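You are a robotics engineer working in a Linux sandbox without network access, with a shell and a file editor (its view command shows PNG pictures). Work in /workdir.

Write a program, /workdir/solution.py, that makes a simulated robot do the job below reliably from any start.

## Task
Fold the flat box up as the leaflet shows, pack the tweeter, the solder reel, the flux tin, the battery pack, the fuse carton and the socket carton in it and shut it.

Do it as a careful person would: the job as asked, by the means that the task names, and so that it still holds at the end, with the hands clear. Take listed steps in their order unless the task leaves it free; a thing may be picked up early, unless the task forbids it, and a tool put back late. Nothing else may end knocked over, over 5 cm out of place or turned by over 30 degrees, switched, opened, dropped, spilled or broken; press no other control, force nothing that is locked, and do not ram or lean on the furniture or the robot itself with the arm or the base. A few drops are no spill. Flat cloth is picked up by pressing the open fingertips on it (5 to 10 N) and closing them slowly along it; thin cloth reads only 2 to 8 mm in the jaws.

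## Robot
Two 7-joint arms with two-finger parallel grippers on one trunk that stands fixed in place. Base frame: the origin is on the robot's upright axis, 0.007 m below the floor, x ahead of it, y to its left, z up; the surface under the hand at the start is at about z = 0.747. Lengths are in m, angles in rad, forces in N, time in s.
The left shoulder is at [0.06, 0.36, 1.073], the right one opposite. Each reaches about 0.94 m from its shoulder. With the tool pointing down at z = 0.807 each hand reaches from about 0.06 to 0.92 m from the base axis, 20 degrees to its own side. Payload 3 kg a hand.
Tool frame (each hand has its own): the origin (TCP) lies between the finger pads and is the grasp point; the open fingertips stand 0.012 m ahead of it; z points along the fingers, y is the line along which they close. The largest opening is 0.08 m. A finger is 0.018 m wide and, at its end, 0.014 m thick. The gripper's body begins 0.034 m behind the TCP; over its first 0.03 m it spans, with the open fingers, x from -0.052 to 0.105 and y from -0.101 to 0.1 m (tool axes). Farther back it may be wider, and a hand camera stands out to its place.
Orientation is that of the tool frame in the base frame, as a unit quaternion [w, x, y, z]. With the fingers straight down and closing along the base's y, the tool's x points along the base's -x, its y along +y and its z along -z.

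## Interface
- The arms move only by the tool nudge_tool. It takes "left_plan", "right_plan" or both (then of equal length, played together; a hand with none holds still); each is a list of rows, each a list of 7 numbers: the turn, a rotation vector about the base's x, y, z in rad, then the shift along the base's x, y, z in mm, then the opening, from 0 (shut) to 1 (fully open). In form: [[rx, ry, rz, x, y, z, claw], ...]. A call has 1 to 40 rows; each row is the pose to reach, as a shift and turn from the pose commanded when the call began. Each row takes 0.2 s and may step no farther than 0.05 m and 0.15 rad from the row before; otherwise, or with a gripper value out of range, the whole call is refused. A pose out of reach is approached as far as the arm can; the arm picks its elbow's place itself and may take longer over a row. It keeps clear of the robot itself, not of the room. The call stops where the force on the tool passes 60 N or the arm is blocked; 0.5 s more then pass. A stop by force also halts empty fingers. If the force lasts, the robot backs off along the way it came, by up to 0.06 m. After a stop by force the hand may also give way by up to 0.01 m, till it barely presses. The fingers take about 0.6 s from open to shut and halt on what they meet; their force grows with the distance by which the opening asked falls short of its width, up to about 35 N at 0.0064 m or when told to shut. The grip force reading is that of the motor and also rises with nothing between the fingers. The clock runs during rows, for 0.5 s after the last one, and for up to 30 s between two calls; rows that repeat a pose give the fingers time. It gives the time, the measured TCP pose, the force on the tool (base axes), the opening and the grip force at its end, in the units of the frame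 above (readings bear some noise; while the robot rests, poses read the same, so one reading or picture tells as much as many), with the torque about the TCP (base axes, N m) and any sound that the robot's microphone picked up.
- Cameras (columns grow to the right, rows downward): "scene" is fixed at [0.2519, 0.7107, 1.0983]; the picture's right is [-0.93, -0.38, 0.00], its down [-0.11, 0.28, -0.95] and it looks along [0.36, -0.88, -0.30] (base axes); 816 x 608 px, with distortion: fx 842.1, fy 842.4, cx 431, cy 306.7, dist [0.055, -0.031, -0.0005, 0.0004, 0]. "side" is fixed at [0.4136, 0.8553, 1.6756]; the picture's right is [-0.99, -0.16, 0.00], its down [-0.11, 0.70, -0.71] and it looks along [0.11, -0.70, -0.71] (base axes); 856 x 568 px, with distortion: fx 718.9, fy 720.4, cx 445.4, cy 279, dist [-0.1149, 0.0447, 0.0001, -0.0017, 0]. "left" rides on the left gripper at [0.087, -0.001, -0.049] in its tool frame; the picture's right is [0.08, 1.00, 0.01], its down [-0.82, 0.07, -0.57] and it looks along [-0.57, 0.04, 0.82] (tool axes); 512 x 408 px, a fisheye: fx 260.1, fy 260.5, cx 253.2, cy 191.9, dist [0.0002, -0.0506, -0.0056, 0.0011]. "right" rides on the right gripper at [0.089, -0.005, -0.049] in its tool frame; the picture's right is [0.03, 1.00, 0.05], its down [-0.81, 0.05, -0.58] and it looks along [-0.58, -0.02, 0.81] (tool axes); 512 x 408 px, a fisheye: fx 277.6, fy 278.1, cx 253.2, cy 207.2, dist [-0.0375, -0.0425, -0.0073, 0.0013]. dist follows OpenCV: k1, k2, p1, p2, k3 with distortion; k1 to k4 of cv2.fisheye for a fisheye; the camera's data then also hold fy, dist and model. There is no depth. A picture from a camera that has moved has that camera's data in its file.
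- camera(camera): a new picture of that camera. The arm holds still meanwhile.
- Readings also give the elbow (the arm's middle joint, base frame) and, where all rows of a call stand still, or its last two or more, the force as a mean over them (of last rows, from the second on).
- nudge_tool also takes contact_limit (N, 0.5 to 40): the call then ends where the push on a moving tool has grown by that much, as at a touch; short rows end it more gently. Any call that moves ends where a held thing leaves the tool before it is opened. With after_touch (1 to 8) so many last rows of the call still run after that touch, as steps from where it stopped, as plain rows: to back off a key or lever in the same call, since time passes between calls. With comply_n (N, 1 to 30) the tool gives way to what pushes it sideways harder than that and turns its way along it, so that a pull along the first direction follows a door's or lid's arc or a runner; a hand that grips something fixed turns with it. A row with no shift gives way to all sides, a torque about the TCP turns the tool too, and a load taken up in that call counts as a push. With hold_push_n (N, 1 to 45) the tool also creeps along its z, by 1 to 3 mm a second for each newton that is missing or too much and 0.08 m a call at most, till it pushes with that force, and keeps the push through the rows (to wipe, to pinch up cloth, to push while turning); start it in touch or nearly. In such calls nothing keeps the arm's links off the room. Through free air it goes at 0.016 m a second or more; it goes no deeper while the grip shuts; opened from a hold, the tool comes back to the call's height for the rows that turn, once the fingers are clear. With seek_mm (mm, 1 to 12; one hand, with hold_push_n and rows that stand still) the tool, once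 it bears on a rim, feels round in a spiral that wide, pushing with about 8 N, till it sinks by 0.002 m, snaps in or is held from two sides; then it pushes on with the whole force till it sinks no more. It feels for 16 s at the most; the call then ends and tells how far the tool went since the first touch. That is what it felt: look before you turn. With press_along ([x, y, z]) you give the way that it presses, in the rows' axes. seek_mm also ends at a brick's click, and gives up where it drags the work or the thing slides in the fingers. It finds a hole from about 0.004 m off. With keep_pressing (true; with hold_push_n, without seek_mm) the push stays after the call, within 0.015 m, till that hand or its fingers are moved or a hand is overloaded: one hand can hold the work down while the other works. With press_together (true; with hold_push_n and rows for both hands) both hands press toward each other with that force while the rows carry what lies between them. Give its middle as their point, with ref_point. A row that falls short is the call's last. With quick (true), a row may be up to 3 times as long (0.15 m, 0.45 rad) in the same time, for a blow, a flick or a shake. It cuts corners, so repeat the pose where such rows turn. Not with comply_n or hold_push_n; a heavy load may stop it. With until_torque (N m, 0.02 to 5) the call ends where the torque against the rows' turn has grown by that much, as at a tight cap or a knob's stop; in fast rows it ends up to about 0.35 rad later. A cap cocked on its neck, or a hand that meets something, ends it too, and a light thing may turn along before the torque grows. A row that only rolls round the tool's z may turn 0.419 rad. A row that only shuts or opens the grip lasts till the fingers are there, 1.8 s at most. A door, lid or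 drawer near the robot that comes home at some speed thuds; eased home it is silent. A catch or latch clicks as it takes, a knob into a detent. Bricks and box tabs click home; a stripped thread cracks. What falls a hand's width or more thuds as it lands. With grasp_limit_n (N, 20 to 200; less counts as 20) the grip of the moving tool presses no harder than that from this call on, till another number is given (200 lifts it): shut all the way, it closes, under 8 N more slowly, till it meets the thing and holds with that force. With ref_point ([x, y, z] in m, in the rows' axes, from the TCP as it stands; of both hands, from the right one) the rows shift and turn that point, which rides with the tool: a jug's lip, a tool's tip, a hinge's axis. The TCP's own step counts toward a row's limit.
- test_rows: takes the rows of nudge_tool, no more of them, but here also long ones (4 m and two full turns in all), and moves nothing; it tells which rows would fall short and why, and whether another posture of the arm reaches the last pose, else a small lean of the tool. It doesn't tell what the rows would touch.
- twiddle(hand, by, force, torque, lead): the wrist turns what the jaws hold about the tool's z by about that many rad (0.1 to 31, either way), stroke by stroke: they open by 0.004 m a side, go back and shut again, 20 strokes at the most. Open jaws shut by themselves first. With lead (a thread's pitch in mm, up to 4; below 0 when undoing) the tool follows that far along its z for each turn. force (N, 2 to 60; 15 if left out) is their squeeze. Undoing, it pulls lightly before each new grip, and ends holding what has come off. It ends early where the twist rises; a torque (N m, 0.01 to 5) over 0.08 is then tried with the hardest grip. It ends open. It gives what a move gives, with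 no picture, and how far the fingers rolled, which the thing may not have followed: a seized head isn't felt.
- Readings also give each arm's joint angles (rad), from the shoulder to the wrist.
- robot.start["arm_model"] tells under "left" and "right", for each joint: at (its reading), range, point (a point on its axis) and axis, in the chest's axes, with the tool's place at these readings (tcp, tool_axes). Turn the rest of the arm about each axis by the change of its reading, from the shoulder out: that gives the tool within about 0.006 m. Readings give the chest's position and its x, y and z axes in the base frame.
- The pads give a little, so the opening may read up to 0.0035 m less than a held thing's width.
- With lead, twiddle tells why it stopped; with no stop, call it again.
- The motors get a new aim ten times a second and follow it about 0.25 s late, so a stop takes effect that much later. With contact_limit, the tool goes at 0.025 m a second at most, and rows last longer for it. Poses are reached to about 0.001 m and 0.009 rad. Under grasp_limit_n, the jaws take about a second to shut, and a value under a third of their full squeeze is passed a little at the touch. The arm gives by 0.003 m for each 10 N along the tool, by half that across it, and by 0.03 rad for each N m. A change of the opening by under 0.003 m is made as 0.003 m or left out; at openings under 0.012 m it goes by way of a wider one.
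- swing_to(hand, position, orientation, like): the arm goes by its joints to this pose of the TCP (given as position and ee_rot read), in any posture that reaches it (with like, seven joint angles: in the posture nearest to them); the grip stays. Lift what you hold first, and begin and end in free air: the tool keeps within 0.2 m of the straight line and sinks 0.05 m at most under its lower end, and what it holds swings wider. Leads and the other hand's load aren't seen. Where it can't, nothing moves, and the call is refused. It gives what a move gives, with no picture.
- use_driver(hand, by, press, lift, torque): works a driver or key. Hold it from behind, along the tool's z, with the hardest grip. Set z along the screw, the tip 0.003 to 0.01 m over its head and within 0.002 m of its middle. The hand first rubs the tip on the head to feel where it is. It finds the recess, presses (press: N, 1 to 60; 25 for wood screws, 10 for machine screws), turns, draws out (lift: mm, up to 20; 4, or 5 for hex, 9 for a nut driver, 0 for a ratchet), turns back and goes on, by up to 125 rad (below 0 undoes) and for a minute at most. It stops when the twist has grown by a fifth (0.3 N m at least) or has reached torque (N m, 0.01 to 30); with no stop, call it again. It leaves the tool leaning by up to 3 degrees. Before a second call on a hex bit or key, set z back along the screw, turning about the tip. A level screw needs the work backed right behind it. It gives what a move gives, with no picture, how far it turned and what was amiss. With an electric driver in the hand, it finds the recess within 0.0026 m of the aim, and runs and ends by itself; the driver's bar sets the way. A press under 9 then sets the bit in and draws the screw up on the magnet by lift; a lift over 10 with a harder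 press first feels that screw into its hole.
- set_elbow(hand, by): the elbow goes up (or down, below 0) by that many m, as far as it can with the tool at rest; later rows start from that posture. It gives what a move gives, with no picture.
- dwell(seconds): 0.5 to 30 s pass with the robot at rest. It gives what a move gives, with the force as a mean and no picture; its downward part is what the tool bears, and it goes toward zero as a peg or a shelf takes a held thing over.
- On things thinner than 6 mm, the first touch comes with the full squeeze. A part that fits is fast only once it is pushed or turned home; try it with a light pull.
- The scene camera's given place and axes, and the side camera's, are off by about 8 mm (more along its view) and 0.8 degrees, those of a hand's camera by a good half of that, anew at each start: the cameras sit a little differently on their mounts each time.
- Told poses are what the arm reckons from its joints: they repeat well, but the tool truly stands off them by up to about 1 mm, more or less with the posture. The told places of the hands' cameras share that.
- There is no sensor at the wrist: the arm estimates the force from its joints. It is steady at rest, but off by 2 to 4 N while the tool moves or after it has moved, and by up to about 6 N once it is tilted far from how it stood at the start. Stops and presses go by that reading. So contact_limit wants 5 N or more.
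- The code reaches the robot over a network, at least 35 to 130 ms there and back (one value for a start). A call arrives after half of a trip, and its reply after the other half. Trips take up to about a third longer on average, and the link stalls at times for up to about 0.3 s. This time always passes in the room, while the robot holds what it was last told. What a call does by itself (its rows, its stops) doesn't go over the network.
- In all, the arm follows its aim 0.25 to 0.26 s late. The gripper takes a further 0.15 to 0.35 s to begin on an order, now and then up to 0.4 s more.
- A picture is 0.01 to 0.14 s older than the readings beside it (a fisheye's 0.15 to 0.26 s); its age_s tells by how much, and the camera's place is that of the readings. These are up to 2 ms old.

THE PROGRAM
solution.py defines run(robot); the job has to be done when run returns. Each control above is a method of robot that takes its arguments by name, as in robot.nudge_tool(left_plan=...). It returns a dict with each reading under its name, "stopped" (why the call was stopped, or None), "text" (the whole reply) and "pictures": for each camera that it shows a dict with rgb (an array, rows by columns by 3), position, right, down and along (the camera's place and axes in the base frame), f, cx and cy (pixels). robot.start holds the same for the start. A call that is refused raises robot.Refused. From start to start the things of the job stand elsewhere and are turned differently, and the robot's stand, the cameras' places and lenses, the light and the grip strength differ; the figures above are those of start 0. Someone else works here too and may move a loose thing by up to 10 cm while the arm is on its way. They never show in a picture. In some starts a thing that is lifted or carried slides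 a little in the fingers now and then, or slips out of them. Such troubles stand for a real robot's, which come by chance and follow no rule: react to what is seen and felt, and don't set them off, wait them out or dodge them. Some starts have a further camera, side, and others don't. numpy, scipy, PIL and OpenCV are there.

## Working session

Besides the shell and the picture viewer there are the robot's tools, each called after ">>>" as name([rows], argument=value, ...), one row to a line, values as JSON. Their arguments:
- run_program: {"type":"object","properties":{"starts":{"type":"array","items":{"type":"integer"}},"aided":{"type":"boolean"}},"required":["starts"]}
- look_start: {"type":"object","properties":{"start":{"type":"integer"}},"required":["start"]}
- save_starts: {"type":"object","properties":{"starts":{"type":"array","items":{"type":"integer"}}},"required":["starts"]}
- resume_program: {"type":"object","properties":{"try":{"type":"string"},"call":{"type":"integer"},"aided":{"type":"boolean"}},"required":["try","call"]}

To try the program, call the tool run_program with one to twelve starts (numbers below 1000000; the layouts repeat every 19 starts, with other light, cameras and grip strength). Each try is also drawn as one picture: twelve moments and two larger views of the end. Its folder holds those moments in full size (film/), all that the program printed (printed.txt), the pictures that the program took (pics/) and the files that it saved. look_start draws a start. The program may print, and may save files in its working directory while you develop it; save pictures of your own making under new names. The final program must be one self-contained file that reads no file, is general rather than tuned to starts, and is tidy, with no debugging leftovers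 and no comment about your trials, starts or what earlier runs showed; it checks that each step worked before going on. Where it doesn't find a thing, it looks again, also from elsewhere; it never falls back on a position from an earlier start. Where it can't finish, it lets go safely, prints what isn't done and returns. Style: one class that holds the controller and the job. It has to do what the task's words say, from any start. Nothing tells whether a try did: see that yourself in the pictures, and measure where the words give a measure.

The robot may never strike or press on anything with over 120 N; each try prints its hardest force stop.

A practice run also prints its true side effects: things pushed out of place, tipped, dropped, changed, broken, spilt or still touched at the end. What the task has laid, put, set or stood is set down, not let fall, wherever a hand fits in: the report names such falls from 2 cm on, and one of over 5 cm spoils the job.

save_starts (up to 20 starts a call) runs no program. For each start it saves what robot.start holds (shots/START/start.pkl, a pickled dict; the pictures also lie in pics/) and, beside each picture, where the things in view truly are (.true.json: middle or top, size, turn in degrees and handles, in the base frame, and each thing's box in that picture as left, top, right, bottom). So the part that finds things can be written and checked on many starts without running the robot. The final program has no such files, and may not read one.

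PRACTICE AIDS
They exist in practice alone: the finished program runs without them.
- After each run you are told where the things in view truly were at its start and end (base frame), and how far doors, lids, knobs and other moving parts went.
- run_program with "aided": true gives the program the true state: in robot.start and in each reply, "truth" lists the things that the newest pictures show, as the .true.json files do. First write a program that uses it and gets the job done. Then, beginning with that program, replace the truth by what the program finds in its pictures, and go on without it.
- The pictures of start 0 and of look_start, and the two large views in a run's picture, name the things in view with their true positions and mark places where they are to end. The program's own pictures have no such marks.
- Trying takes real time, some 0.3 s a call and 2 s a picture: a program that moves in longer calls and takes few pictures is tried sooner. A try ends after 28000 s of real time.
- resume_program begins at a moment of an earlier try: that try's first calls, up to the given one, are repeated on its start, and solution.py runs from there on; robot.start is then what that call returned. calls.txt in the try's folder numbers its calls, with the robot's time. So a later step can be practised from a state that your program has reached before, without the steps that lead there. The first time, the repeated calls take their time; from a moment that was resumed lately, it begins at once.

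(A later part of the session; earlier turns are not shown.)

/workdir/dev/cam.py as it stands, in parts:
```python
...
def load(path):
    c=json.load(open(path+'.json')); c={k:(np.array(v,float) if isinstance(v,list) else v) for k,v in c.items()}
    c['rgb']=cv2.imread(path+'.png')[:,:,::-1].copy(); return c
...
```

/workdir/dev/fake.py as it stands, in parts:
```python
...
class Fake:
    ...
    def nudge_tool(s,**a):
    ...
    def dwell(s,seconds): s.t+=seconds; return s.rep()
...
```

```bash
cd /workdir/dev && grep -h "take:" ../runs/066_start18/log.txt ../runs/063_start18/log.txt ../runs/074_start{2,5,7}/log.txt 2>/dev/null| cut -c1-70; python - <<'E'
import json,glob
for s in (2,5,7,18):
    seen={}
    for f in glob.glob(f'/workdir/shots/{s}/pics/*.true.json'):
        d=json.load(open(f))
        for t in (d if isinstance(d,list) else d.get('things',[])):
            if t['name'].startswith('sp'): seen[t['name']]=t
    print(s,{k:v['size'] for k,v in seen.items()})
print(seen)
E
```

```text
47 78s take:391 l[ 135 -210 5] f[ 1 1 -1] g38 b[ 2 -0 2] y-0
500 905s take:391 l[ -1 -294 5] f[ 1 -1 -0] g38 b[ 1 -0 2] y-1
519 939s take:391 r[-120 374 1] f[-1 -1 0] g45 b[0 0 2] y-1
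538 970s take:391 r[-198 387 5] f[ 0 -1 -1] g39 b[1 0 2] y-1
558 1004s take:391 l[-266 -250 5] f[1 0 1] g30 b[ 0 -0 2] y-1
580 1041s take:391 l[-174 -282 6] f[ 1 2 -1] g31 b[ 0 -0 2] y-1
604 1081s take:391 r[ 46 410 5] f[ 1 -0 0] g32 b[ 1 -0 2] y-1
33 46s take:422 l[-135 -239 5] f[2 1 0] g37 b[ 1 -0 2] y0
537 968s take:422 l[ 75 -251 5] f[1 1 1] g42 b[ 1 -0 2] y0
558 1005s take:422 l[-233 -230 1] f[1 1 0] g44 b[1 1 2] y0
580 1043s take:422 l[-111 -220 5] f[ 2 1 -0] g37 b[1 0 2] y0
602 1080s take:422 r[-45 508 5] f[ 1 -1 -3] g31 b[1 0 2] y-0
629 1129s take:422 r[-228 396 5] f[ 0 -0 -3] g20 b[ 1 -0 2] y0
638 1148s take:422 r[-228 395 5] f[ 2 0 -3] g17 b[ 1 -0 2] y0
666 1197s take:422 r[-183 494 5] f[-0 -1 -2] g25 b[ 1 -0 2] y0
675 1211s take:422 r[-181 493 5] f[-2 -0 -0] g22 b[ 1 -0 2] y0
42 63s take:422 r[-130 285 3] f[ 3 -1 4] g42 b[-1 4 1] y0
59 88s take:422 l[ 11 -233 5] f[-0 -1 0] g37 b[-1 4 1] y0
75 112s take:422 r[161 325 5] f[ 1 2 -0] g31 b[-1 4 1] y0
92 138s take:422 r[ 2 374 5] f[0 1 1] g27 b[-1 4 1] y0
439 815s take:422 l[-103 -339 5] f[-1 -2 1] g38 b[0 1 1] y-1
459 850s take:422 r[-296 296 1] f[0 0 0] g41 b[0 1 1] y-0
478 882s take:422 l[ -22 -309 4] f[-0 -1 0] g37 b[0 1 1] y-0
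502 922s take:422 r[ 20 411 5] f[ 3 -1 2] g31 b[0 1 1] y-1
526 965s take:422 l[-136 -275 5] f[-2 -2 1] g24 b[0 1 1] y-0
546 998s take:422 r[-187 372 5] f[1 0 1] g21 b[0 1 1] y-1
32 48s take:422 l[ -34 -226 5] f[ 0 1 -0] g41 b[-1 0 1] y0
50 75s take:422 l[ 157 -144 5] f[ 0 -0 2] g42 b[-1 0 1] y0
66 99s take:422 r[-130 410 5] f[ 0 -0 2] g29 b[-1 0 1] y0
420 804s take:422 l[-164 -267 5] f[ 2 -3 2] g41 b[-1 1 1] y0
441 841s take:422 r[-151 378 1] f[-0 1 0] g44 b[-0 1 1] y0
467 890s take:422 l[ 80 -301 5] f[ 2 -1 1] g0 b[-0 1 1] y0
478 906s take:422 l[ 81 -230 5] f[ 1 -1 1] g43 b[-0 1 1] y0
503 949s take:422 r[-66 445 5] f[-1 1 0] g30 b[-1 1 1] y0
529 996s take:422 r[ 21 434 5] f[-0 -0 0] g29 b[-1 1 1] y0
2 {}
5 {}
7 {}
18 {}
{}
```

```bash
cd /workdir/dev && python - <<'E'
import pickle
for r in ('074_start2/25','074_start5/26','074_start7/25','074_start9/26'):
    D=pickle.load(open(f'/workdir/runs/{r}.pkl','rb'))
    print(r,{k:[round(x*1000,1) for x in v['size']] for k,v in D['T'].items() if any(w in k for w in('carton','fuse','jack','batt','tin','reel','tweet'))})
E
ls ../runs/074_start5/c*.pkl | head -20; grep -n "" ../runs/074_start5/calls.txt | sed -n 84,95p | cut -c1-200; sed -n '/^def fit_part/,/^def [a-z_]*(.*/p' geo.py; grep -n "^PARTS" -A12 geo.py
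```

```text
074_start2/25 {'tweeter': [43.0, 43.0, 22.0], 'solder reel': [45.0, 45.0, 19.0], 'flux tin': [39.0, 39.0, 17.0], 'battery pack': [54.0, 31.0, 15.0], 'fuse carton': [46.0, 30.0, 18.0], 'socket carton': [52.0, 35.0, 19.0], 'blue jack plug': [14.0, 14.0, 76.0], 'green jack plug': [14.0, 14.0, 76.0]}
074_start5/26 {'tweeter': [39.0, 39.0, 21.0], 'solder reel': [43.0, 43.0, 21.0], 'flux tin': [38.0, 38.0, 19.0], 'battery pack': [54.0, 31.0, 15.0], 'fuse carton': [49.0, 32.0, 18.0], 'socket carton': [51.0, 34.0, 19.0]}
074_start7/25 {'tweeter': [42.0, 42.0, 22.0], 'solder reel': [45.0, 45.0, 20.0], 'flux tin': [44.0, 44.0, 17.0], 'battery pack': [52.0, 30.0, 17.0], 'fuse carton': [46.0, 30.0, 18.0], 'socket carton': [48.0, 32.0, 21.0]}
074_start9/26 {'tweeter': [45.0, 45.0, 21.0], 'solder reel': [44.0, 44.0, 19.0], 'flux tin': [43.0, 43.0, 19.0], 'battery pack': [54.0, 31.0, 16.0], 'fuse carton': [45.0, 29.0, 18.0], 'socket carton': [52.0, 34.0, 19.0]}
../runs/074_start5/c101.pkl
../runs/074_start5/c29.pkl
../runs/074_start5/c38.pkl
../runs/074_start5/c426.pkl
../runs/074_start5/c435.pkl
../runs/074_start5/c448.pkl
../runs/074_start5/c455.pkl
../runs/074_start5/c468.pkl
../runs/074_start5/c474.pkl
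../runs/074_start5/c489.pkl
../runs/074_start5/c498.pkl
../runs/074_start5/c51.pkl
../runs/074_start5/c512.pkl
../runs/074_start5/c522.pkl
../runs/074_start5/c535.pkl
../runs/074_start5/c542.pkl
../runs/074_start5/c55.pkl
../runs/074_start5/c556.pkl
../runs/074_start5/c559.pkl
../runs/074_start5/c569.pkl
84:84 124.8 s camera
85:85 126.8 s swing_to
86:86 127.7 s nudge_tool
87:87 129.7 s nudge_tool
88:88 129.8 s camera
89:89 132.1 s nudge_tool
90:90 133.9 s nudge_tool
91:91 135.7 s nudge_tool
92:92 138.2 s nudge_tool
93:93 139.4 s nudge_tool
94:94 141.6 s nudge_tool
95:95 142.5 s nudge_tool
def fit_part(view, name, near, wood, others, span):
    """The frame and the size, as it lies, of a part that shows near this place and not at the others' places; or None."""
    hue, (length, width, height), disc, share = PARTS[name]
    faces = [((length, width, height), disc, share), ((length, height * (share if disc else 1), width), False, 1 - disc * .7),
             ((width, height, length), False, 1 - disc * .7)]
    middle = near[:3] + height / 2 * Z
    top = colours(view, lattice(*[np.arange(-span, span)] * 2, [0])[:, :, 0] + middle)
    like = cv2.GaussianBlur(likeness(top, hue, wood), (0, 0), .8)
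    whole = cv2.erode(np.uint8(np.isfinite(top[..., 0])), None, iterations=2, borderValue=0)
    fits = []
    for peak, patch in patches(cv2.morphologyEx(like, cv2.MORPH_TOPHAT, np.ones((61, 61))), hue is None):
        hull = cv2.convexHull(np.argwhere(patch))[:, 0] - span + middle[:2]
        slant = (hull.mean(0) - view['at'][:2]) / (view['at'][2] - middle[2])
        for k, (size, round_face, shown) in enumerate(faces):
            misfit, place, yaw, scale = fit_silhouette(hull, slant * shown, size, round_face)
            place -= slant * (size[2] * (1 - shown / 2) - height / 2) * (not disc or round_face)
            if misfit < 2.5 and whole[patch].all() and all(np.linalg.norm(place - other[:2]) > 22 for other in others):
                doubt = misfit + .4 * (k > 0) + np.linalg.norm(place - near[:2]) / 100 - 2 * peak
                fits.append((doubt, (np.r_[place, near[2], yaw], scale * np.maximum(size, height))))
    return min(fits, key=lambda fit: fit[0])[1] if fits else None


def find_rim(tops, through, heading, offsets, turns, half):
260:PARTS = {'tweeter': (None, (42, 42, 19), True, .3),
261-         'solder reel': (133, (42, 42, 20), True, 1),
262-         'flux tin': (48, (41, 41, 18), True, .3),
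263-         'battery pack': (221, (52, 30, 16), False, 1),
264-         'fuse carton': (0, (47, 30, 18), False, .8),
265-         'socket carton': (23, (48, 32, 20), False, .8)}
266-
267-
268-def morph(image, operation, cells):
269-    return cv2.morphologyEx(np.float32(image), operation, cv2.getStructuringElement(cv2.MORPH_ELLIPSE, (cells, cells)))
270-
271-
272-def colours(view, points):
```

```bash
cd /workdir && cat > solution.py <<'E'
def run(robot):
    def g(w,n=3,**k):
        x=robot.nudge_tool(right_plan=[[0,0,0,0,0,0,w/80]]*n,**k)
        return f"{w}: gap {x['right_finger_gap']*1000:.1f} F {x['right_gripper_force']:.1f} t {x['clock']:.1f} "+''.join(l for l in x['text'].splitlines() if l.startswith('heard'))
    print(g(42,grasp_limit_n=200))
    for w in (35,34,33,32,31,30,29,28,27,26):
        a=g(w); b=g(w); print(a,'|',b,'|',g(w+5))
E
```

```text
(no output)
```

>>> resume_program(try="074_start5", call=91)

```text
start 5: the program ran to its end; ended at 181 s after 31 calls; force stops 0; side effects: sp jacks broken; picture: runs/075_start5/film.png
truly, at the start (base frame, m): flat box middle [0.532, 0.061, 0.736], turned -176.0 degrees; tweeter middle [0.587, 0.359, 0.745], turned 160.0 degrees; flat box inside top [0.532, 0.059, 0.738], turned -176.0 degrees; solder reel middle [0.679, -0.215, 0.745], turned 140.0 degrees; flux tin middle [0.504, 0.292, 0.744], turned -41.0 degrees; battery pack middle [0.394, -0.275, 0.742], turned -67.0 degrees; fuse carton middle [0.61, 0.291, 0.744], turned -178.0 degrees; socket carton middle [0.552, -0.312, 0.744], turned 127.0 degrees; flat box lid flap middle [0.553, -0.236, 0.736], turned to 0.0 degrees (shut 90.0, open 0.0); flat box left lid wing middle [0.655, -0.137, 0.736], turned to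 0.0 degrees (shut 90.0, open 0.0); flat box lid middle [0.546, -0.142, 0.736], turned to 0.0 degrees (shut 90.0, open 0.0); flat box left back ear middle [0.658, -0.034, 0.736], turned to 0.0 degrees (shut 90.0, open 0.0); flat box back wall middle [0.539, -0.043, 0.736], turned to -0.0 degrees (shut 90.0, open 0.0); flat box right lid wing middle [0.437, -0.152, 0.736], turned to 0.0 degrees (shut 90.0, open 0.0); flat box inner wall middle [0.521, 0.216, 0.736], turned to 0.0 degrees (shut 90.0, open 0.0); flat box wall top middle [0.523, 0.191, 0.736], turned to -0.0 degrees (shut 90.0, open 0.0)
truly, at the end (base frame, m): flat box middle [0.534, 0.059, 0.736], turned -176.0 degrees; tweeter middle [0.587, 0.359, 0.745], turned 160.0 degrees; flat box inside top [0.534, 0.057, 0.738], turned -176.0 degrees; solder reel middle [0.692, -0.296, 0.745], turned 115.0 degrees; flux tin middle [0.502, 0.34, 0.744], turned -35.0 degrees; battery pack middle [0.365, -0.368, 0.742], turned -2.0 degrees; fuse carton middle [0.61, 0.291, 0.744], turned -178.0 degrees; socket carton middle [0.556, -0.31, 0.744], turned 126.0 degrees; flat box lid flap middle [0.556, -0.238, 0.736], turned to 0.0 degrees (shut 90.0, open 0.0); flat box lid middle [0.549, -0.144, 0.736], turned to -0.0 degrees (shut 90.0, open 0.0); flat box right lid wing middle [0.44, -0.155, 0.736], turned to 0.0 degrees (shut 90.0, open 0.0); flat box left lid wing middle [0.658, -0.139, 0.736], turned to -0.0 degrees (shut 90.0, open 0.0); flat box back wall middle [0.542, -0.045, 0.736], turned to 0.0 degrees (shut 90.0, open 0.0); flat box right back ear middle [0.423, -0.053, 0.736], turned to 0.0 degrees (shut 90.0, open 0.0); flat box left back ear middle [0.66, -0.036, 0.736], turned to 0.0 degrees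 (shut 90.0, open 0.0); flat box inner wall middle [0.523, 0.214, 0.736], turned to -0.0 degrees (shut 90.0, open 0.0)
truly, parts that move: flat box lid flap turns from 90 (shut) to 0 (open) degrees: 0 at the start, 0 to 0 on the way, 0 at the end; flat box left lid wing turns from 90 (shut) to 0 (open) degrees: 0 at the start, 0 to 0 on the way, -0 at the end; flat box lid turns from 90 (shut) to 0 (open) degrees: 0 at the start, 0 to 0 on the way, -0 at the end; flat box left back ear turns from 90 (shut) to 0 (open) degrees: 0 at the start, 0 to 0 on the way, 0 at the end; flat box back wall turns from 90 (shut) to 0 (open) degrees: -0 at the start, -0 to -0 on the way, 0 at the end; flat box right lid wing turns from 90 (shut) to 0 (open) degrees: 0 at the start, 0 to 0 on the way, 0 at the end; flat box inner wall turns from 90 (shut) to 0 (open) degrees: 0 at the start, 0 to 0 on the way, -0 at the end; flat box wall top turns from 90 (shut) to 0 (open) degrees: -0 at the start, -0 to 0.1 on the way, 0 at the end
42: gap 41.9 F 0.1 t 137.4 
35: gap 34.9 F 0.0 t 139.0  | 35: gap 34.9 F 0.0 t 140.2  | 40: gap 39.8 F 0.1 t 141.7 
34: gap 34.2 F 0.5 t 143.3  | 34: gap 34.2 F 0.4 t 144.5  | 39: gap 39.2 F 0.0 t 146.0 
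33: gap 27.4 F 12.6 t 147.1 heard: crack | 33: gap 33.3 F 0.0 t 148.3  | 38: gap 38.2 F 0.0 t 149.8 
32: gap 32.2 F 0.0 t 151.4  | 32: gap 32.2 F 0.2 t 152.6  | 37: gap 37.1 F 0.1 t 154.3 
31: gap 31.2 F 0.0 t 155.9  | 31: gap 31.2 F 0.1 t 157.1  | 36: gap 36.2 F 0.1 t 158.6 
30: gap 30.2 F 0.0 t 160.2  | 30: gap 30.2 F 0.1 t 161.4  | 35: gap 35.2 F 0.0 t 163.0 
29: gap 29.1 F 0.0 t 164.7  | 29: gap 29.1 F 0.0 t 165.9  | 34: gap 34.2 F 0.2 t 167.3 
28: gap 28.2 F 0.1 t 168.9  | 28: gap 28.2 F 0.1 t 170.2  | 33: gap 33.3 F 0.1 t 171.8 
27: gap 27.2 F 0.0 t 173.5  | 27: gap 27.2 F 0.0 t 174.7  | 32: gap 32.2 F 0.1 t 176.1 
26: gap 26.2 F 0.0 t 177.7  | 26: gap 26.2 F 0.0 t 179.0  | 31: gap 31.2 F 0.0 t 180.5
```

```bash
cd /workdir && cat > solution.py <<'E'
def run(robot):
    def g(w,n=3,**k):
        x=robot.nudge_tool(right_plan=[[0,0,0,0,0,0,w/80]]*n,**k)
        return f"{w}: gap {x['right_finger_gap']*1000:.1f} F {x['right_gripper_force']:.1f} t {x['clock']:.1f} "+''.join(l for l in x['text'].splitlines() if l.startswith('heard'))
    print(g(42,grasp_limit_n=20))
    for w in (33.9,33.8,33.7,33.6,33.5,33.4,33.3,33.2,33,32.5,32,31,29,0):
        a=g(w); b=g(w); print(a,'|',b); g(37.5)
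        if 'crack' in a+b: break
E
```

```text
(no output)
```

>>> resume_program(try="074_start5", call=91)

```text
start 5: the program ran to its end; ended at 150 s after 10 calls; force stops 0; side effects: sp jacks broken; picture: runs/076_start5/film.png
truly, at the start (base frame, m): flat box middle [0.532, 0.061, 0.736], turned -176.0 degrees; tweeter middle [0.587, 0.359, 0.745], turned 160.0 degrees; flat box inside top [0.532, 0.059, 0.738], turned -176.0 degrees; solder reel middle [0.679, -0.215, 0.745], turned 140.0 degrees; flux tin middle [0.504, 0.292, 0.744], turned -41.0 degrees; battery pack middle [0.394, -0.275, 0.742], turned -67.0 degrees; fuse carton middle [0.61, 0.291, 0.744], turned -178.0 degrees; socket carton middle [0.552, -0.312, 0.744], turned 127.0 degrees; flat box lid flap middle [0.553, -0.236, 0.736], turned to 0.0 degrees (shut 90.0, open 0.0); flat box left lid wing middle [0.655, -0.137, 0.736], turned to 0.0 degrees (shut 90.0, open 0.0); flat box lid middle [0.546, -0.142, 0.736], turned to 0.0 degrees (shut 90.0, open 0.0); flat box left back ear middle [0.658, -0.034, 0.736], turned to 0.0 degrees (shut 90.0, open 0.0); flat box back wall middle [0.539, -0.043, 0.736], turned to -0.0 degrees (shut 90.0, open 0.0); flat box right lid wing middle [0.437, -0.152, 0.736], turned to 0.0 degrees (shut 90.0, open 0.0); flat box inner wall middle [0.521, 0.216, 0.736], turned to 0.0 degrees (shut 90.0, open 0.0); flat box wall top middle [0.523, 0.191, 0.736], turned to -0.0 degrees (shut 90.0, open 0.0)
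truly, at the end (base frame, m): flat box middle [0.534, 0.059, 0.736], turned -176.0 degrees; tweeter middle [0.587, 0.359, 0.745], turned 160.0 degrees; flat box inside top [0.534, 0.057, 0.738], turned -176.0 degrees; solder reel middle [0.692, -0.296, 0.745], turned 115.0 degrees; flux tin middle [0.502, 0.34, 0.744], turned -35.0 degrees; battery pack middle [0.365, -0.368, 0.742], turned -2.0 degrees; fuse carton middle [0.61, 0.291, 0.744], turned -178.0 degrees; socket carton middle [0.556, -0.31, 0.744], turned 126.0 degrees; flat box lid flap middle [0.556, -0.238, 0.736], turned to 0.0 degrees (shut 90.0, open 0.0); flat box lid middle [0.549, -0.144, 0.736], turned to -0.0 degrees (shut 90.0, open 0.0); flat box right lid wing middle [0.44, -0.155, 0.736], turned to 0.0 degrees (shut 90.0, open 0.0); flat box left lid wing middle [0.658, -0.139, 0.736], turned to -0.0 degrees (shut 90.0, open 0.0); flat box back wall middle [0.542, -0.045, 0.736], turned to 0.0 degrees (shut 90.0, open 0.0); flat box right back ear middle [0.423, -0.053, 0.736], turned to 0.0 degrees (shut 90.0, open 0.0); flat box left back ear middle [0.66, -0.036, 0.736], turned to 0.0 degrees (shut 90.0, open 0.0); flat box inner wall middle [0.523, 0.214, 0.736], turned to -0.0 degrees (shut 90.0, open 0.0)
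truly, parts that move: flat box lid flap turns from 90 (shut) to 0 (open) degrees: 0 at the start, 0 to 0 on the way, 0 at the end; flat box left lid wing turns from 90 (shut) to 0 (open) degrees: 0 at the start, 0 to 0 on the way, -0 at the end; flat box lid turns from 90 (shut) to 0 (open) degrees: 0 at the start, 0 to 0 on the way, -0 at the end; flat box left back ear turns from 90 (shut) to 0 (open) degrees: 0 at the start, 0 to 0 on the way, 0 at the end; flat box back wall turns from 90 (shut) to 0 (open) degrees: -0 at the start, -0 to -0 on the way, 0 at the end; flat box right lid wing turns from 90 (shut) to 0 (open) degrees: 0 at the start, 0 to 0 on the way, 0 at the end; flat box inner wall turns from 90 (shut) to 0 (open) degrees: 0 at the start, 0 to 0 on the way, -0 at the end; flat box wall top turns from 90 (shut) to 0 (open) degrees: -0 at the start, -0 to -0 on the way, -0 at the end
42: gap 41.9 F 0.1 t 137.6 
33.9: gap 33.8 F 2.3 t 139.7  | 33.9: gap 33.8 F 2.5 t 141.0 
33.8: gap 34.1 F 1.1 t 143.4  | 33.8: gap 34.1 F 1.0 t 144.7 
33.7: gap 33.6 F 0.1 t 147.7 heard: crack | 33.7: gap 33.6 F 0.0 t 148.9
```

```bash
cd /workdir && cat > solution.py <<'E'
def run(robot):
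    def g(w,n=1,dz=0,**k):
        x=robot.nudge_tool(right_plan=[[0,0,0,0,0,dz,w/80]]*n,**k)
        return f"{w}: {x['right_finger_gap']*1000:.1f} F{x['right_gripper_force']:.1f} t{x['clock']:.1f}"
    def d():
        x=robot.dwell(seconds=.5); return f"{x['right_finger_gap']*1000:.1f} F{x['right_gripper_force']:.1f}"
    print(g(0,grasp_limit_n=20),d()); g(36,3)
    for w in (31.5,31,30.8,30.6,30.4,30.2,30,29,27,0):
        print(g(w),d(),d()); g(35,3)
    for k,s in enumerate((35,38,41,44,48,52,56,62)):
        g(s,3); print('from',s,g(0,dz=1.5*(-1)**k),d())
E
```

```text
(no output)
```

>>> resume_program(try="074_start5", call=74)

```text
start 5: the program ran to its end; ended at 197 s after 67 calls; force stops 0; side effects: sp pack is still touched; picture: runs/077_start5/film.png
truly, at the start (base frame, m): flat box middle [0.532, 0.061, 0.736], turned -176.0 degrees; tweeter middle [0.587, 0.359, 0.745], turned 160.0 degrees; flat box inside top [0.532, 0.059, 0.738], turned -176.0 degrees; solder reel middle [0.679, -0.215, 0.745], turned 140.0 degrees; flux tin middle [0.504, 0.292, 0.744], turned -41.0 degrees; battery pack middle [0.394, -0.275, 0.742], turned -67.0 degrees; fuse carton middle [0.61, 0.291, 0.744], turned -178.0 degrees; socket carton middle [0.552, -0.312, 0.744], turned 127.0 degrees; flat box lid flap middle [0.553, -0.236, 0.736], turned to 0.0 degrees (shut 90.0, open 0.0); flat box left lid wing middle [0.655, -0.137, 0.736], turned to 0.0 degrees (shut 90.0, open 0.0); flat box lid middle [0.546, -0.142, 0.736], turned to 0.0 degrees (shut 90.0, open 0.0); flat box left back ear middle [0.658, -0.034, 0.736], turned to 0.0 degrees (shut 90.0, open 0.0); flat box back wall middle [0.539, -0.043, 0.736], turned to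 -0.0 degrees (shut 90.0, open 0.0); flat box right lid wing middle [0.437, -0.152, 0.736], turned to 0.0 degrees (shut 90.0, open 0.0); flat box inner wall middle [0.521, 0.216, 0.736], turned to 0.0 degrees (shut 90.0, open 0.0); flat box wall top middle [0.523, 0.191, 0.736], turned to -0.0 degrees (shut 90.0, open 0.0)
truly, at the end (base frame, m): flat box middle [0.534, 0.059, 0.736], turned -176.0 degrees; tweeter middle [0.587, 0.359, 0.745], turned 160.0 degrees; flat box inside top [0.534, 0.057, 0.738], turned -176.0 degrees; solder reel middle [0.692, -0.296, 0.745], turned 115.0 degrees; flux tin middle [0.502, 0.34, 0.744], turned -35.0 degrees; battery pack middle [0.396, -0.274, 0.742], turned -68.0 degrees; fuse carton middle [0.61, 0.291, 0.744], turned -178.0 degrees; socket carton middle [0.552, -0.312, 0.744], turned 127.0 degrees; flat box right lid wing middle [0.44, -0.155, 0.736], turned to 0.0 degrees (shut 90.0, open 0.0); flat box lid flap middle [0.556, -0.238, 0.736], turned to 0.0 degrees (shut 90.0, open 0.0); flat box lid middle [0.549, -0.144, 0.736], turned to -0.0 degrees (shut 90.0, open 0.0); flat box right back ear middle [0.423, -0.053, 0.736], turned to 0.0 degrees (shut 90.0, open 0.0); flat box back wall middle [0.542, -0.045, 0.736], turned to 0.0 degrees (shut 90.0, open 0.0); flat box left lid wing middle [0.658, -0.139, 0.736], turned to -0.0 degrees (shut 90.0, open 0.0); flat box inner wall middle [0.523, 0.214, 0.736], turned to -0.0 degrees (shut 90.0, open 0.0); flat box wall top middle [0.525, 0.189, 0.736], turned to 0.0 degrees (shut 90.0, open 0.0)
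truly, parts that move: flat box lid flap turns from 90 (shut) to 0 (open) degrees: 0 at the start, 0 to 0 on the way, 0 at the end; flat box left lid wing turns from 90 (shut) to 0 (open) degrees: 0 at the start, 0 to 0 on the way, -0 at the end; flat box lid turns from 90 (shut) to 0 (open) degrees: 0 at the start, 0 to 0 on the way, -0 at the end; flat box left back ear turns from 90 (shut) to 0 (open) degrees: 0 at the start, 0 to 0 on the way, 0 at the end; flat box back wall turns from 90 (shut) to 0 (open) degrees: -0 at the start, -0 to -0 on the way, 0 at the end; flat box right lid wing turns from 90 (shut) to 0 (open) degrees: 0 at the start, 0 to 0 on the way, 0 at the end; flat box inner wall turns from 90 (shut) to 0 (open) degrees: 0 at the start, 0 to 0 on the way, -0 at the end; flat box wall top turns from 90 (shut) to 0 (open) degrees: -0 at the start, -0 to 0.1 on the way, 0 at the end
0: 30.9 F19.0 t111.1 30.9 F18.7
31.5: 31.8 F0.0 t115.3 31.8 F0.0 31.8 F0.1
31: 31.4 F1.1 t120.1 31.4 F1.1 31.4 F1.1
30.8: 30.7 F30.0 t125.0 30.7 F30.1 30.7 F30.2
30.6: 30.7 F29.5 t130.2 30.7 F29.7 30.7 F29.8
30.4: 30.9 F18.2 t135.1 30.9 F18.5 30.9 F18.0
30.2: 30.9 F18.4 t140.4 30.9 F17.8 30.9 F18.6
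30: 30.9 F17.5 t145.7 30.9 F17.6 30.9 F17.9
29: 30.9 F18.4 t150.5 30.9 F18.6 30.9 F18.7
27: 30.9 F19.3 t155.4 30.9 F17.9 30.9 F18.5
0: 30.9 F18.5 t160.5 30.9 F18.7 30.9 F18.8
from 35 0: 30.9 F18.6 t166.9 30.9 F18.2
from 38 0: 30.9 F18.3 t171.0 30.9 F19.0
from 41 0: 30.9 F17.8 t175.1 30.9 F18.5
from 44 0: 30.9 F18.2 t178.9 30.9 F18.0
from 48 0: 30.9 F18.6 t183.1 30.9 F18.8
from 52 0: 30.9 F19.1 t187.2 30.9 F18.6
from 56 0: 30.7 F11.8 t191.3 30.9 F18.8
from 62 0: 31.8 F0.0 t195.4 30.9 F18.4
```

```bash
cd /workdir && cat > solution.py <<'E'
def run(robot):
    def S(x): return f"{x['right_finger_gap']*1000:.1f} F{x['right_gripper_force']:.1f} t{x['clock']:.1f} "+''.join(l for l in x['text'].splitlines() if l.startswith('heard'))
    def g(w,n=1,dz=0,**k): return f"{w}: "+S(robot.nudge_tool(right_plan=[[0,0,0,0,0,dz,w/80]]*n,**k))
    def d(): return S(robot.dwell(seconds=.5))
    print(g(37.5,3,grasp_limit_n=20))
    print(g(0,dz=1.5),[d() for _ in range(6)])
    print(g(40,3))
E
```

```text
(no output)
```

>>> resume_program(try="074_start5", call=91)

```text
start 5: the program ran to its end; ended at 148 s after 9 calls; force stops 0; side effects: sp jacks broken; picture: runs/078_start5/film.png
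truly, at the start (base frame, m): flat box middle [0.532, 0.061, 0.736], turned -176.0 degrees; tweeter middle [0.587, 0.359, 0.745], turned 160.0 degrees; flat box inside top [0.532, 0.059, 0.738], turned -176.0 degrees; solder reel middle [0.679, -0.215, 0.745], turned 140.0 degrees; flux tin middle [0.504, 0.292, 0.744], turned -41.0 degrees; battery pack middle [0.394, -0.275, 0.742], turned -67.0 degrees; fuse carton middle [0.61, 0.291, 0.744], turned -178.0 degrees; socket carton middle [0.552, -0.312, 0.744], turned 127.0 degrees; flat box lid flap middle [0.553, -0.236, 0.736], turned to 0.0 degrees (shut 90.0, open 0.0); flat box left lid wing middle [0.655, -0.137, 0.736], turned to 0.0 degrees (shut 90.0, open 0.0); flat box lid middle [0.546, -0.142, 0.736], turned to 0.0 degrees (shut 90.0, open 0.0); flat box left back ear middle [0.658, -0.034, 0.736], turned to 0.0 degrees (shut 90.0, open 0.0); flat box back wall middle [0.539, -0.043, 0.736], turned to -0.0 degrees (shut 90.0, open 0.0); flat box right lid wing middle [0.437, -0.152, 0.736], turned to 0.0 degrees (shut 90.0, open 0.0); flat box inner wall middle [0.521, 0.216, 0.736], turned to 0.0 degrees (shut 90.0, open 0.0); flat box wall top middle [0.523, 0.191, 0.736], turned to -0.0 degrees (shut 90.0, open 0.0)
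truly, at the end (base frame, m): flat box middle [0.534, 0.059, 0.736], turned -176.0 degrees; tweeter middle [0.587, 0.359, 0.745], turned 160.0 degrees; flat box inside top [0.534, 0.057, 0.738], turned -176.0 degrees; solder reel middle [0.692, -0.296, 0.745], turned 115.0 degrees; flux tin middle [0.502, 0.34, 0.744], turned -35.0 degrees; battery pack middle [0.365, -0.368, 0.742], turned -2.0 degrees; fuse carton middle [0.61, 0.291, 0.744], turned -178.0 degrees; socket carton middle [0.556, -0.31, 0.744], turned 126.0 degrees; flat box lid flap middle [0.556, -0.238, 0.736], turned to 0.0 degrees (shut 90.0, open 0.0); flat box lid middle [0.549, -0.144, 0.736], turned to -0.0 degrees (shut 90.0, open 0.0); flat box right lid wing middle [0.44, -0.155, 0.736], turned to 0.0 degrees (shut 90.0, open 0.0); flat box left lid wing middle [0.658, -0.139, 0.736], turned to -0.0 degrees (shut 90.0, open 0.0); flat box back wall middle [0.542, -0.045, 0.736], turned to 0.0 degrees (shut 90.0, open 0.0); flat box right back ear middle [0.423, -0.053, 0.736], turned to 0.0 degrees (shut 90.0, open 0.0); flat box left back ear middle [0.66, -0.036, 0.736], turned to 0.0 degrees (shut 90.0, open 0.0); flat box inner wall middle [0.523, 0.214, 0.736], turned to -0.0 degrees (shut 90.0, open 0.0)
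truly, parts that move: flat box lid flap turns from 90 (shut) to 0 (open) degrees: 0 at the start, 0 to 0 on the way, 0 at the end; flat box left lid wing turns from 90 (shut) to 0 (open) degrees: 0 at the start, 0 to 0 on the way, -0 at the end; flat box lid turns from 90 (shut) to 0 (open) degrees: 0 at the start, 0 to 0 on the way, -0 at the end; flat box left back ear turns from 90 (shut) to 0 (open) degrees: 0 at the start, 0 to 0 on the way, 0 at the end; flat box back wall turns from 90 (shut) to 0 (open) degrees: -0 at the start, -0 to -0 on the way, 0 at the end; flat box right lid wing turns from 90 (shut) to 0 (open) degrees: 0 at the start, 0 to 0 on the way, 0 at the end; flat box inner wall turns from 90 (shut) to 0 (open) degrees: 0 at the start, 0 to 0 on the way, -0 at the end; flat box wall top turns from 90 (shut) to 0 (open) degrees: -0 at the start, -0 to -0 on the way, -0 at the end
37.5: 38.9 F0.1 t137.8 
0: 29.0 F11.6 t139.1 heard: crack ['24.2 F16.5 t140.2 ', '22.1 F18.3 t141.4 ', '21.3 F15.9 t142.5 ', '21.3 F15.8 t143.6 ', '21.3 F16.2 t144.7 ', '21.3 F15.9 t145.8 ']
40: 40.3 F0.0 t147.5
```

```bash
cd /workdir && cat > solution.py <<'E'
def run(robot):
    def S(x): return f"{x['right_finger_gap']*1000:.1f} F{x['right_gripper_force']:.1f} t{x['clock']:.1f} {x['stopped']}"+''.join(l for l in x['text'].splitlines() if l.startswith('heard'))
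    def g(w,n=1,dz=0,**k): return f"{w}: "+S(robot.nudge_tool(right_plan=[[0,0,0,0,0,dz,w/80]]*n,**k))
    def d(): return S(robot.dwell(seconds=.5))
    g(80,3)
    print(S(robot.nudge_tool(right_plan=[[0,0,-1.5708*k/12,0,0,0,1] for k in range(1,13)])))
    print(g(0,grasp_limit_n=20),[d() for _ in range(3)])
    print(g(70,3))
    print(g(0,grasp_limit_n=24),[d() for _ in range(2)])
    print(g(70,3))
    print(g(0,grasp_limit_n=200),[d() for _ in range(3)])
    print(g(70,3))
E
```

```text
(no output)
```

>>> resume_program(try="074_start5", call=91)

```text
start 5: the program ran to its end; ended at 161 s after 16 calls; force stops 0; side effects: sp jacks broken; picture: runs/079_start5/film.png
truly, at the start (base frame, m): flat box middle [0.532, 0.061, 0.736], turned -176.0 degrees; tweeter middle [0.587, 0.359, 0.745], turned 160.0 degrees; flat box inside top [0.532, 0.059, 0.738], turned -176.0 degrees; solder reel middle [0.679, -0.215, 0.745], turned 140.0 degrees; flux tin middle [0.504, 0.292, 0.744], turned -41.0 degrees; battery pack middle [0.394, -0.275, 0.742], turned -67.0 degrees; fuse carton middle [0.61, 0.291, 0.744], turned -178.0 degrees; socket carton middle [0.552, -0.312, 0.744], turned 127.0 degrees; flat box lid flap middle [0.553, -0.236, 0.736], turned to 0.0 degrees (shut 90.0, open 0.0); flat box left lid wing middle [0.655, -0.137, 0.736], turned to 0.0 degrees (shut 90.0, open 0.0); flat box lid middle [0.546, -0.142, 0.736], turned to 0.0 degrees (shut 90.0, open 0.0); flat box left back ear middle [0.658, -0.034, 0.736], turned to 0.0 degrees (shut 90.0, open 0.0); flat box back wall middle [0.539, -0.043, 0.736], turned to -0.0 degrees (shut 90.0, open 0.0); flat box right lid wing middle [0.437, -0.152, 0.736], turned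 to 0.0 degrees (shut 90.0, open 0.0); flat box inner wall middle [0.521, 0.216, 0.736], turned to 0.0 degrees (shut 90.0, open 0.0); flat box wall top middle [0.523, 0.191, 0.736], turned to -0.0 degrees (shut 90.0, open 0.0)
truly, at the end (base frame, m): flat box middle [0.534, 0.059, 0.736], turned -176.0 degrees; tweeter middle [0.587, 0.359, 0.745], turned 160.0 degrees; flat box inside top [0.534, 0.057, 0.738], turned -176.0 degrees; solder reel middle [0.692, -0.296, 0.745], turned 115.0 degrees; flux tin middle [0.502, 0.34, 0.744], turned -35.0 degrees; battery pack middle [0.365, -0.368, 0.742], turned -2.0 degrees; fuse carton middle [0.61, 0.291, 0.744], turned -178.0 degrees; socket carton middle [0.552, -0.314, 0.744], turned 126.0 degrees; flat box lid flap middle [0.556, -0.238, 0.736], turned to 0.0 degrees (shut 90.0, open 0.0); flat box lid middle [0.549, -0.144, 0.736], turned to -0.0 degrees (shut 90.0, open 0.0); flat box right lid wing middle [0.44, -0.155, 0.736], turned to 0.0 degrees (shut 90.0, open 0.0); flat box left lid wing middle [0.658, -0.139, 0.736], turned to -0.0 degrees (shut 90.0, open 0.0); flat box back wall middle [0.542, -0.045, 0.736], turned to 0.0 degrees (shut 90.0, open 0.0); flat box right back ear middle [0.423, -0.053, 0.736], turned to 0.0 degrees (shut 90.0, open 0.0); flat box left back ear middle [0.66, -0.036, 0.736], turned to 0.0 degrees (shut 90.0, open 0.0); flat box inner wall middle [0.523, 0.214, 0.736], turned to -0.0 degrees (shut 90.0, open 0.0)
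truly, parts that move: flat box lid flap turns from 90 (shut) to 0 (open) degrees: 0 at the start, 0 to 0 on the way, 0 at the end; flat box left lid wing turns from 90 (shut) to 0 (open) degrees: 0 at the start, 0 to 0 on the way, -0 at the end; flat box lid turns from 90 (shut) to 0 (open) degrees: 0 at the start, 0 to 0 on the way, -0 at the end; flat box left back ear turns from 90 (shut) to 0 (open) degrees: 0 at the start, 0 to 0 on the way, 0 at the end; flat box back wall turns from 90 (shut) to 0 (open) degrees: -0 at the start, -0 to -0 on the way, 0 at the end; flat box right lid wing turns from 90 (shut) to 0 (open) degrees: 0 at the start, 0 to 0 on the way, 0 at the end; flat box inner wall turns from 90 (shut) to 0 (open) degrees: 0 at the start, 0 to 0 on the way, -0 at the end; flat box wall top turns from 90 (shut) to 0 (open) degrees: -0 at the start, -0 to -0 on the way, -0 at the end
79.8 F0.0 t140.4 None
0: 43.5 F12.5 t142.8 Noneheard: crack ['38.1 F15.8 t143.9 None', '34.9 F18.3 t145.1 None', '33.0 F16.8 t146.2 None']
70: 69.8 F0.1 t147.8 None
0: 32.0 F19.6 t150.0 None ['29.1 F18.2 t151.2 None', '29.1 F17.5 t152.3 None']
70: 70.6 F0.0 t153.9 None
0: 24.0 F30.6 t155.5 None ['23.8 F31.5 t156.6 None', '23.8 F30.9 t157.8 None', '23.8 F31.3 t158.9 None']
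70: 70.1 F0.1 t160.7 None
```

```bash
cd /workdir && cat > solution.py <<'E'
def run(robot):
    def S(x): return f"{x['right_finger_gap']*1000:.1f} F{x['right_gripper_force']:.1f} t{x['clock']:.1f} z{x['right_position'][2]:.4f} q7 {x['right_joint angles'][6]} {x['stopped']}"+' / '.join(l for l in x['text'].splitlines() if not l.startswith(('left','right','chest','clock','stops')))
    def g(w,n=1,dz=0,**k): return f"{w}: "+S(robot.nudge_tool(right_plan=[[0,0,0,0,0,dz,w/80]]*n,**k))
    def d(): return S(robot.dwell(seconds=.5))
    print(d())
    x=robot.twiddle(hand='right',by=-.1,force=7,lead=-1); print(S(x)); print(d(),d())
    w=x['right_finger_gap']*1000
    print(g(w,3,20),d(),d())
E
```

```text
(no output)
```

>>> resume_program(try="074_start5", call=91)

```text
start 5: the program ran to its end; ended at 149 s after 7 calls; force stops 0; side effects: sp jacks broken; picture: runs/080_start5/film.png
truly, at the start (base frame, m): flat box middle [0.532, 0.061, 0.736], turned -176.0 degrees; tweeter middle [0.587, 0.359, 0.745], turned 160.0 degrees; flat box inside top [0.532, 0.059, 0.738], turned -176.0 degrees; solder reel middle [0.679, -0.215, 0.745], turned 140.0 degrees; flux tin middle [0.504, 0.292, 0.744], turned -41.0 degrees; battery pack middle [0.394, -0.275, 0.742], turned -67.0 degrees; fuse carton middle [0.61, 0.291, 0.744], turned -178.0 degrees; socket carton middle [0.552, -0.312, 0.744], turned 127.0 degrees; flat box lid flap middle [0.553, -0.236, 0.736], turned to 0.0 degrees (shut 90.0, open 0.0); flat box left lid wing middle [0.655, -0.137, 0.736], turned to 0.0 degrees (shut 90.0, open 0.0); flat box lid middle [0.546, -0.142, 0.736], turned to 0.0 degrees (shut 90.0, open 0.0); flat box left back ear middle [0.658,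 -0.034, 0.736], turned to 0.0 degrees (shut 90.0, open 0.0); flat box back wall middle [0.539, -0.043, 0.736], turned to -0.0 degrees (shut 90.0, open 0.0); flat box right lid wing middle [0.437, -0.152, 0.736], turned to 0.0 degrees (shut 90.0, open 0.0); flat box inner wall middle [0.521, 0.216, 0.736], turned to 0.0 degrees (shut 90.0, open 0.0); flat box wall top middle [0.523, 0.191, 0.736], turned to -0.0 degrees (shut 90.0, open 0.0)
truly, at the end (base frame, m): flat box middle [0.534, 0.059, 0.736], turned -176.0 degrees; tweeter middle [0.587, 0.359, 0.745], turned 160.0 degrees; flat box inside top [0.534, 0.057, 0.738], turned -176.0 degrees; solder reel middle [0.692, -0.296, 0.745], turned 115.0 degrees; flux tin middle [0.502, 0.34, 0.744], turned -35.0 degrees; battery pack middle [0.365, -0.368, 0.742], turned -2.0 degrees; fuse carton middle [0.61, 0.291, 0.744], turned -178.0 degrees; socket carton middle [0.556, -0.31, 0.744], turned 132.0 degrees; flat box lid flap middle [0.556, -0.238, 0.736], turned to 0.0 degrees (shut 90.0, open 0.0); flat box lid middle [0.549, -0.144, 0.736], turned to -0.0 degrees (shut 90.0, open 0.0); flat box right lid wing middle [0.44, -0.155, 0.736], turned to 0.0 degrees (shut 90.0, open 0.0); flat box left lid wing middle [0.658, -0.139, 0.736], turned to -0.0 degrees (shut 90.0, open 0.0); flat box back wall middle [0.542, -0.045, 0.736], turned to 0.0 degrees (shut 90.0, open 0.0); flat box right back ear middle [0.423, -0.053, 0.736], turned to 0.0 degrees (shut 90.0, open 0.0); flat box left back ear middle [0.66, -0.036, 0.736], turned to 0.0 degrees (shut 90.0, open 0.0); flat box inner wall middle [0.523, 0.214, 0.736], turned to -0.0 degrees (shut 90.0, open 0.0)
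truly, parts that move: flat box lid flap turns from 90 (shut) to 0 (open) degrees: 0 at the start, 0 to 0 on the way, 0 at the end; flat box left lid wing turns from 90 (shut) to 0 (open) degrees: 0 at the start, 0 to 0 on the way, -0 at the end; flat box lid turns from 90 (shut) to 0 (open) degrees: 0 at the start, 0 to 0 on the way, -0 at the end; flat box left back ear turns from 90 (shut) to 0 (open) degrees: 0 at the start, 0 to 0 on the way, 0 at the end; flat box back wall turns from 90 (shut) to 0 (open) degrees: -0 at the start, -0 to -0 on the way, 0 at the end; flat box right lid wing turns from 90 (shut) to 0 (open) degrees: 0 at the start, 0 to 0 on the way, 0 at the end; flat box inner wall turns from 90 (shut) to 0 (open) degrees: 0 at the start, 0 to 0 on the way, -0 at the end; flat box wall top turns from 90 (shut) to 0 (open) degrees: -0 at the start, -0 to -0 on the way, -0 at the end
57.0 F0.1 t136.8 z0.7516 q7 0.993 None
36.5 F0.1 t143.0 z0.7517 q7 0.92 Noneheard: crack / fingers rolled: -0.105 / strokes: 1
36.5 F0.1 t144.1 z0.7517 q7 0.92 None 36.5 F0.1 t145.2 z0.7517 q7 0.92 None
36.5: 36.5 F0.2 t146.4 z0.7722 q7 0.92 None 36.5 F0.1 t147.6 z0.7722 q7 0.92 None 36.5 F0.1 t148.7 z0.7722 q7 0.92 None
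```

```bash
cd /workdir && cat > solution.py <<'E'
def run(robot):
    def S(x): return f"{x['right_finger_gap']*1000:.1f} F{x['right_gripper_force']:.1f} t{x['clock']:.1f} z{x['right_position'][2]:.4f} f{x['right_contact_force']} {x['stopped']}"+' / '.join(l for l in x['text'].splitlines() if not l.startswith(('left','right','chest','clock','stops')))
    def g(w,n=1,dz=0,**k): return f"{w}: "+S(robot.nudge_tool(right_plan=[[0,0,0,0,0,dz,w/80]]*n,**k))
    def d(): return S(robot.dwell(seconds=.5))
    print(g(34.2,3,grasp_limit_n=20))
    print(g(0)); print(d()); print(d()); print(g(45))
E
```

```text
(no output)
```

>>> resume_program(try="074_start5", call=91)

```text
start 5: the program ran to its end; ended at 143 s after 5 calls; force stops 0; side effects: sp jacks broken; picture: runs/081_start5/film.png
truly, at the start (base frame, m): flat box middle [0.532, 0.061, 0.736], turned -176.0 degrees; tweeter middle [0.587, 0.359, 0.745], turned 160.0 degrees; flat box inside top [0.532, 0.059, 0.738], turned -176.0 degrees; solder reel middle [0.679, -0.215, 0.745], turned 140.0 degrees; flux tin middle [0.504, 0.292, 0.744], turned -41.0 degrees; battery pack middle [0.394, -0.275, 0.742], turned -67.0 degrees; fuse carton middle [0.61, 0.291, 0.744], turned -178.0 degrees; socket carton middle [0.552, -0.312, 0.744], turned 127.0 degrees; flat box lid flap middle [0.553, -0.236, 0.736], turned to 0.0 degrees (shut 90.0, open 0.0); flat box left lid wing middle [0.655, -0.137, 0.736], turned to 0.0 degrees (shut 90.0, open 0.0); flat box lid middle [0.546, -0.142, 0.736], turned to 0.0 degrees (shut 90.0, open 0.0); flat box left back ear middle [0.658, -0.034, 0.736], turned to 0.0 degrees (shut 90.0, open 0.0); flat box back wall middle [0.539, -0.043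, 0.736], turned to -0.0 degrees (shut 90.0, open 0.0); flat box right lid wing middle [0.437, -0.152, 0.736], turned to 0.0 degrees (shut 90.0, open 0.0); flat box inner wall middle [0.521, 0.216, 0.736], turned to 0.0 degrees (shut 90.0, open 0.0); flat box wall top middle [0.523, 0.191, 0.736], turned to -0.0 degrees (shut 90.0, open 0.0)
truly, at the end (base frame, m): flat box middle [0.534, 0.059, 0.736], turned -176.0 degrees; tweeter middle [0.587, 0.359, 0.745], turned 160.0 degrees; flat box inside top [0.534, 0.057, 0.738], turned -176.0 degrees; solder reel middle [0.692, -0.296, 0.745], turned 115.0 degrees; flux tin middle [0.502, 0.34, 0.744], turned -35.0 degrees; battery pack middle [0.365, -0.368, 0.742], turned -2.0 degrees; fuse carton middle [0.61, 0.291, 0.744], turned -178.0 degrees; socket carton middle [0.556, -0.31, 0.744], turned 126.0 degrees; flat box lid flap middle [0.556, -0.238, 0.736], turned to 0.0 degrees (shut 90.0, open 0.0); flat box lid middle [0.549, -0.144, 0.736], turned to -0.0 degrees (shut 90.0, open 0.0); flat box right lid wing middle [0.44, -0.155, 0.736], turned to 0.0 degrees (shut 90.0, open 0.0); flat box left lid wing middle [0.658, -0.139, 0.736], turned to -0.0 degrees (shut 90.0, open 0.0); flat box back wall middle [0.542, -0.045, 0.736], turned to 0.0 degrees (shut 90.0, open 0.0); flat box right back ear middle [0.423, -0.053, 0.736], turned to 0.0 degrees (shut 90.0, open 0.0); flat box left back ear middle [0.66, -0.036, 0.736], turned to 0.0 degrees (shut 90.0, open 0.0); flat box inner wall middle [0.523, 0.214, 0.736], turned to -0.0 degrees (shut 90.0, open 0.0)
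truly, parts that move: flat box lid flap turns from 90 (shut) to 0 (open) degrees: 0 at the start, 0 to 0 on the way, 0 at the end; flat box left lid wing turns from 90 (shut) to 0 (open) degrees: 0 at the start, 0 to 0 on the way, -0 at the end; flat box lid turns from 90 (shut) to 0 (open) degrees: 0 at the start, 0 to 0 on the way, -0 at the end; flat box left back ear turns from 90 (shut) to 0 (open) degrees: 0 at the start, 0 to 0 on the way, 0 at the end; flat box back wall turns from 90 (shut) to 0 (open) degrees: -0 at the start, -0 to -0 on the way, 0 at the end; flat box right lid wing turns from 90 (shut) to 0 (open) degrees: 0 at the start, 0 to 0 on the way, 0 at the end; flat box inner wall turns from 90 (shut) to 0 (open) degrees: 0 at the start, 0 to 0 on the way, -0 at the end; flat box wall top turns from 90 (shut) to 0 (open) degrees: -0 at the start, -0 to -0 on the way, -0 at the end
34.2: 34.2 F1.2 t138.0 z0.7516 f[-0.4, -1.3, 0.9] None
0: 29.1 F11.5 t139.0 z0.7519 f[-0.3, -1.3, 0.9] Noneheard: crack
24.2 F15.5 t140.1 z0.7519 f[-0.5, -1.3, 0.5] None
21.8 F17.2 t141.4 z0.7519 f[-0.5, -1.3, 0.6] None
45: 44.6 F0.1 t142.6 z0.7519 f[-0.4, -1.3, 0.6] None
```

```bash
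cd /workdir && cat > solution.py <<'E'
import numpy as np
def run(robot):
    def g(*ws,**k):
        x=robot.nudge_tool(right_plan=[[0,0,0,0,0,0,w/80] for w in ws],**k)
        return f"{ws[-1]:.2f}:{x['right_finger_gap']*1000:.1f}/{x['right_gripper_force']:.1f}"
    print('air',*[g(44,40) for _ in range(12)])
    print('air up',*[g(36,40) for _ in range(6)])
    print('small',*[g(w) for w in (39.5,39,38.5,38,37.5,37,36.5,36,35.5,35)])
    g(44);print('ramp',g(*np.linspace(44,39.5,20)))
    for rep in range(5):
        out=[]
        for w in np.arange(31.9,30.3,-.1):
            out.append(g(w+3.5,w,grasp_limit_n=(20,200)[rep%2]))
            if float(out[-1].split('/')[1])>10: break
        print(*out)
    g(45)
E
```

```text
(no output)
```

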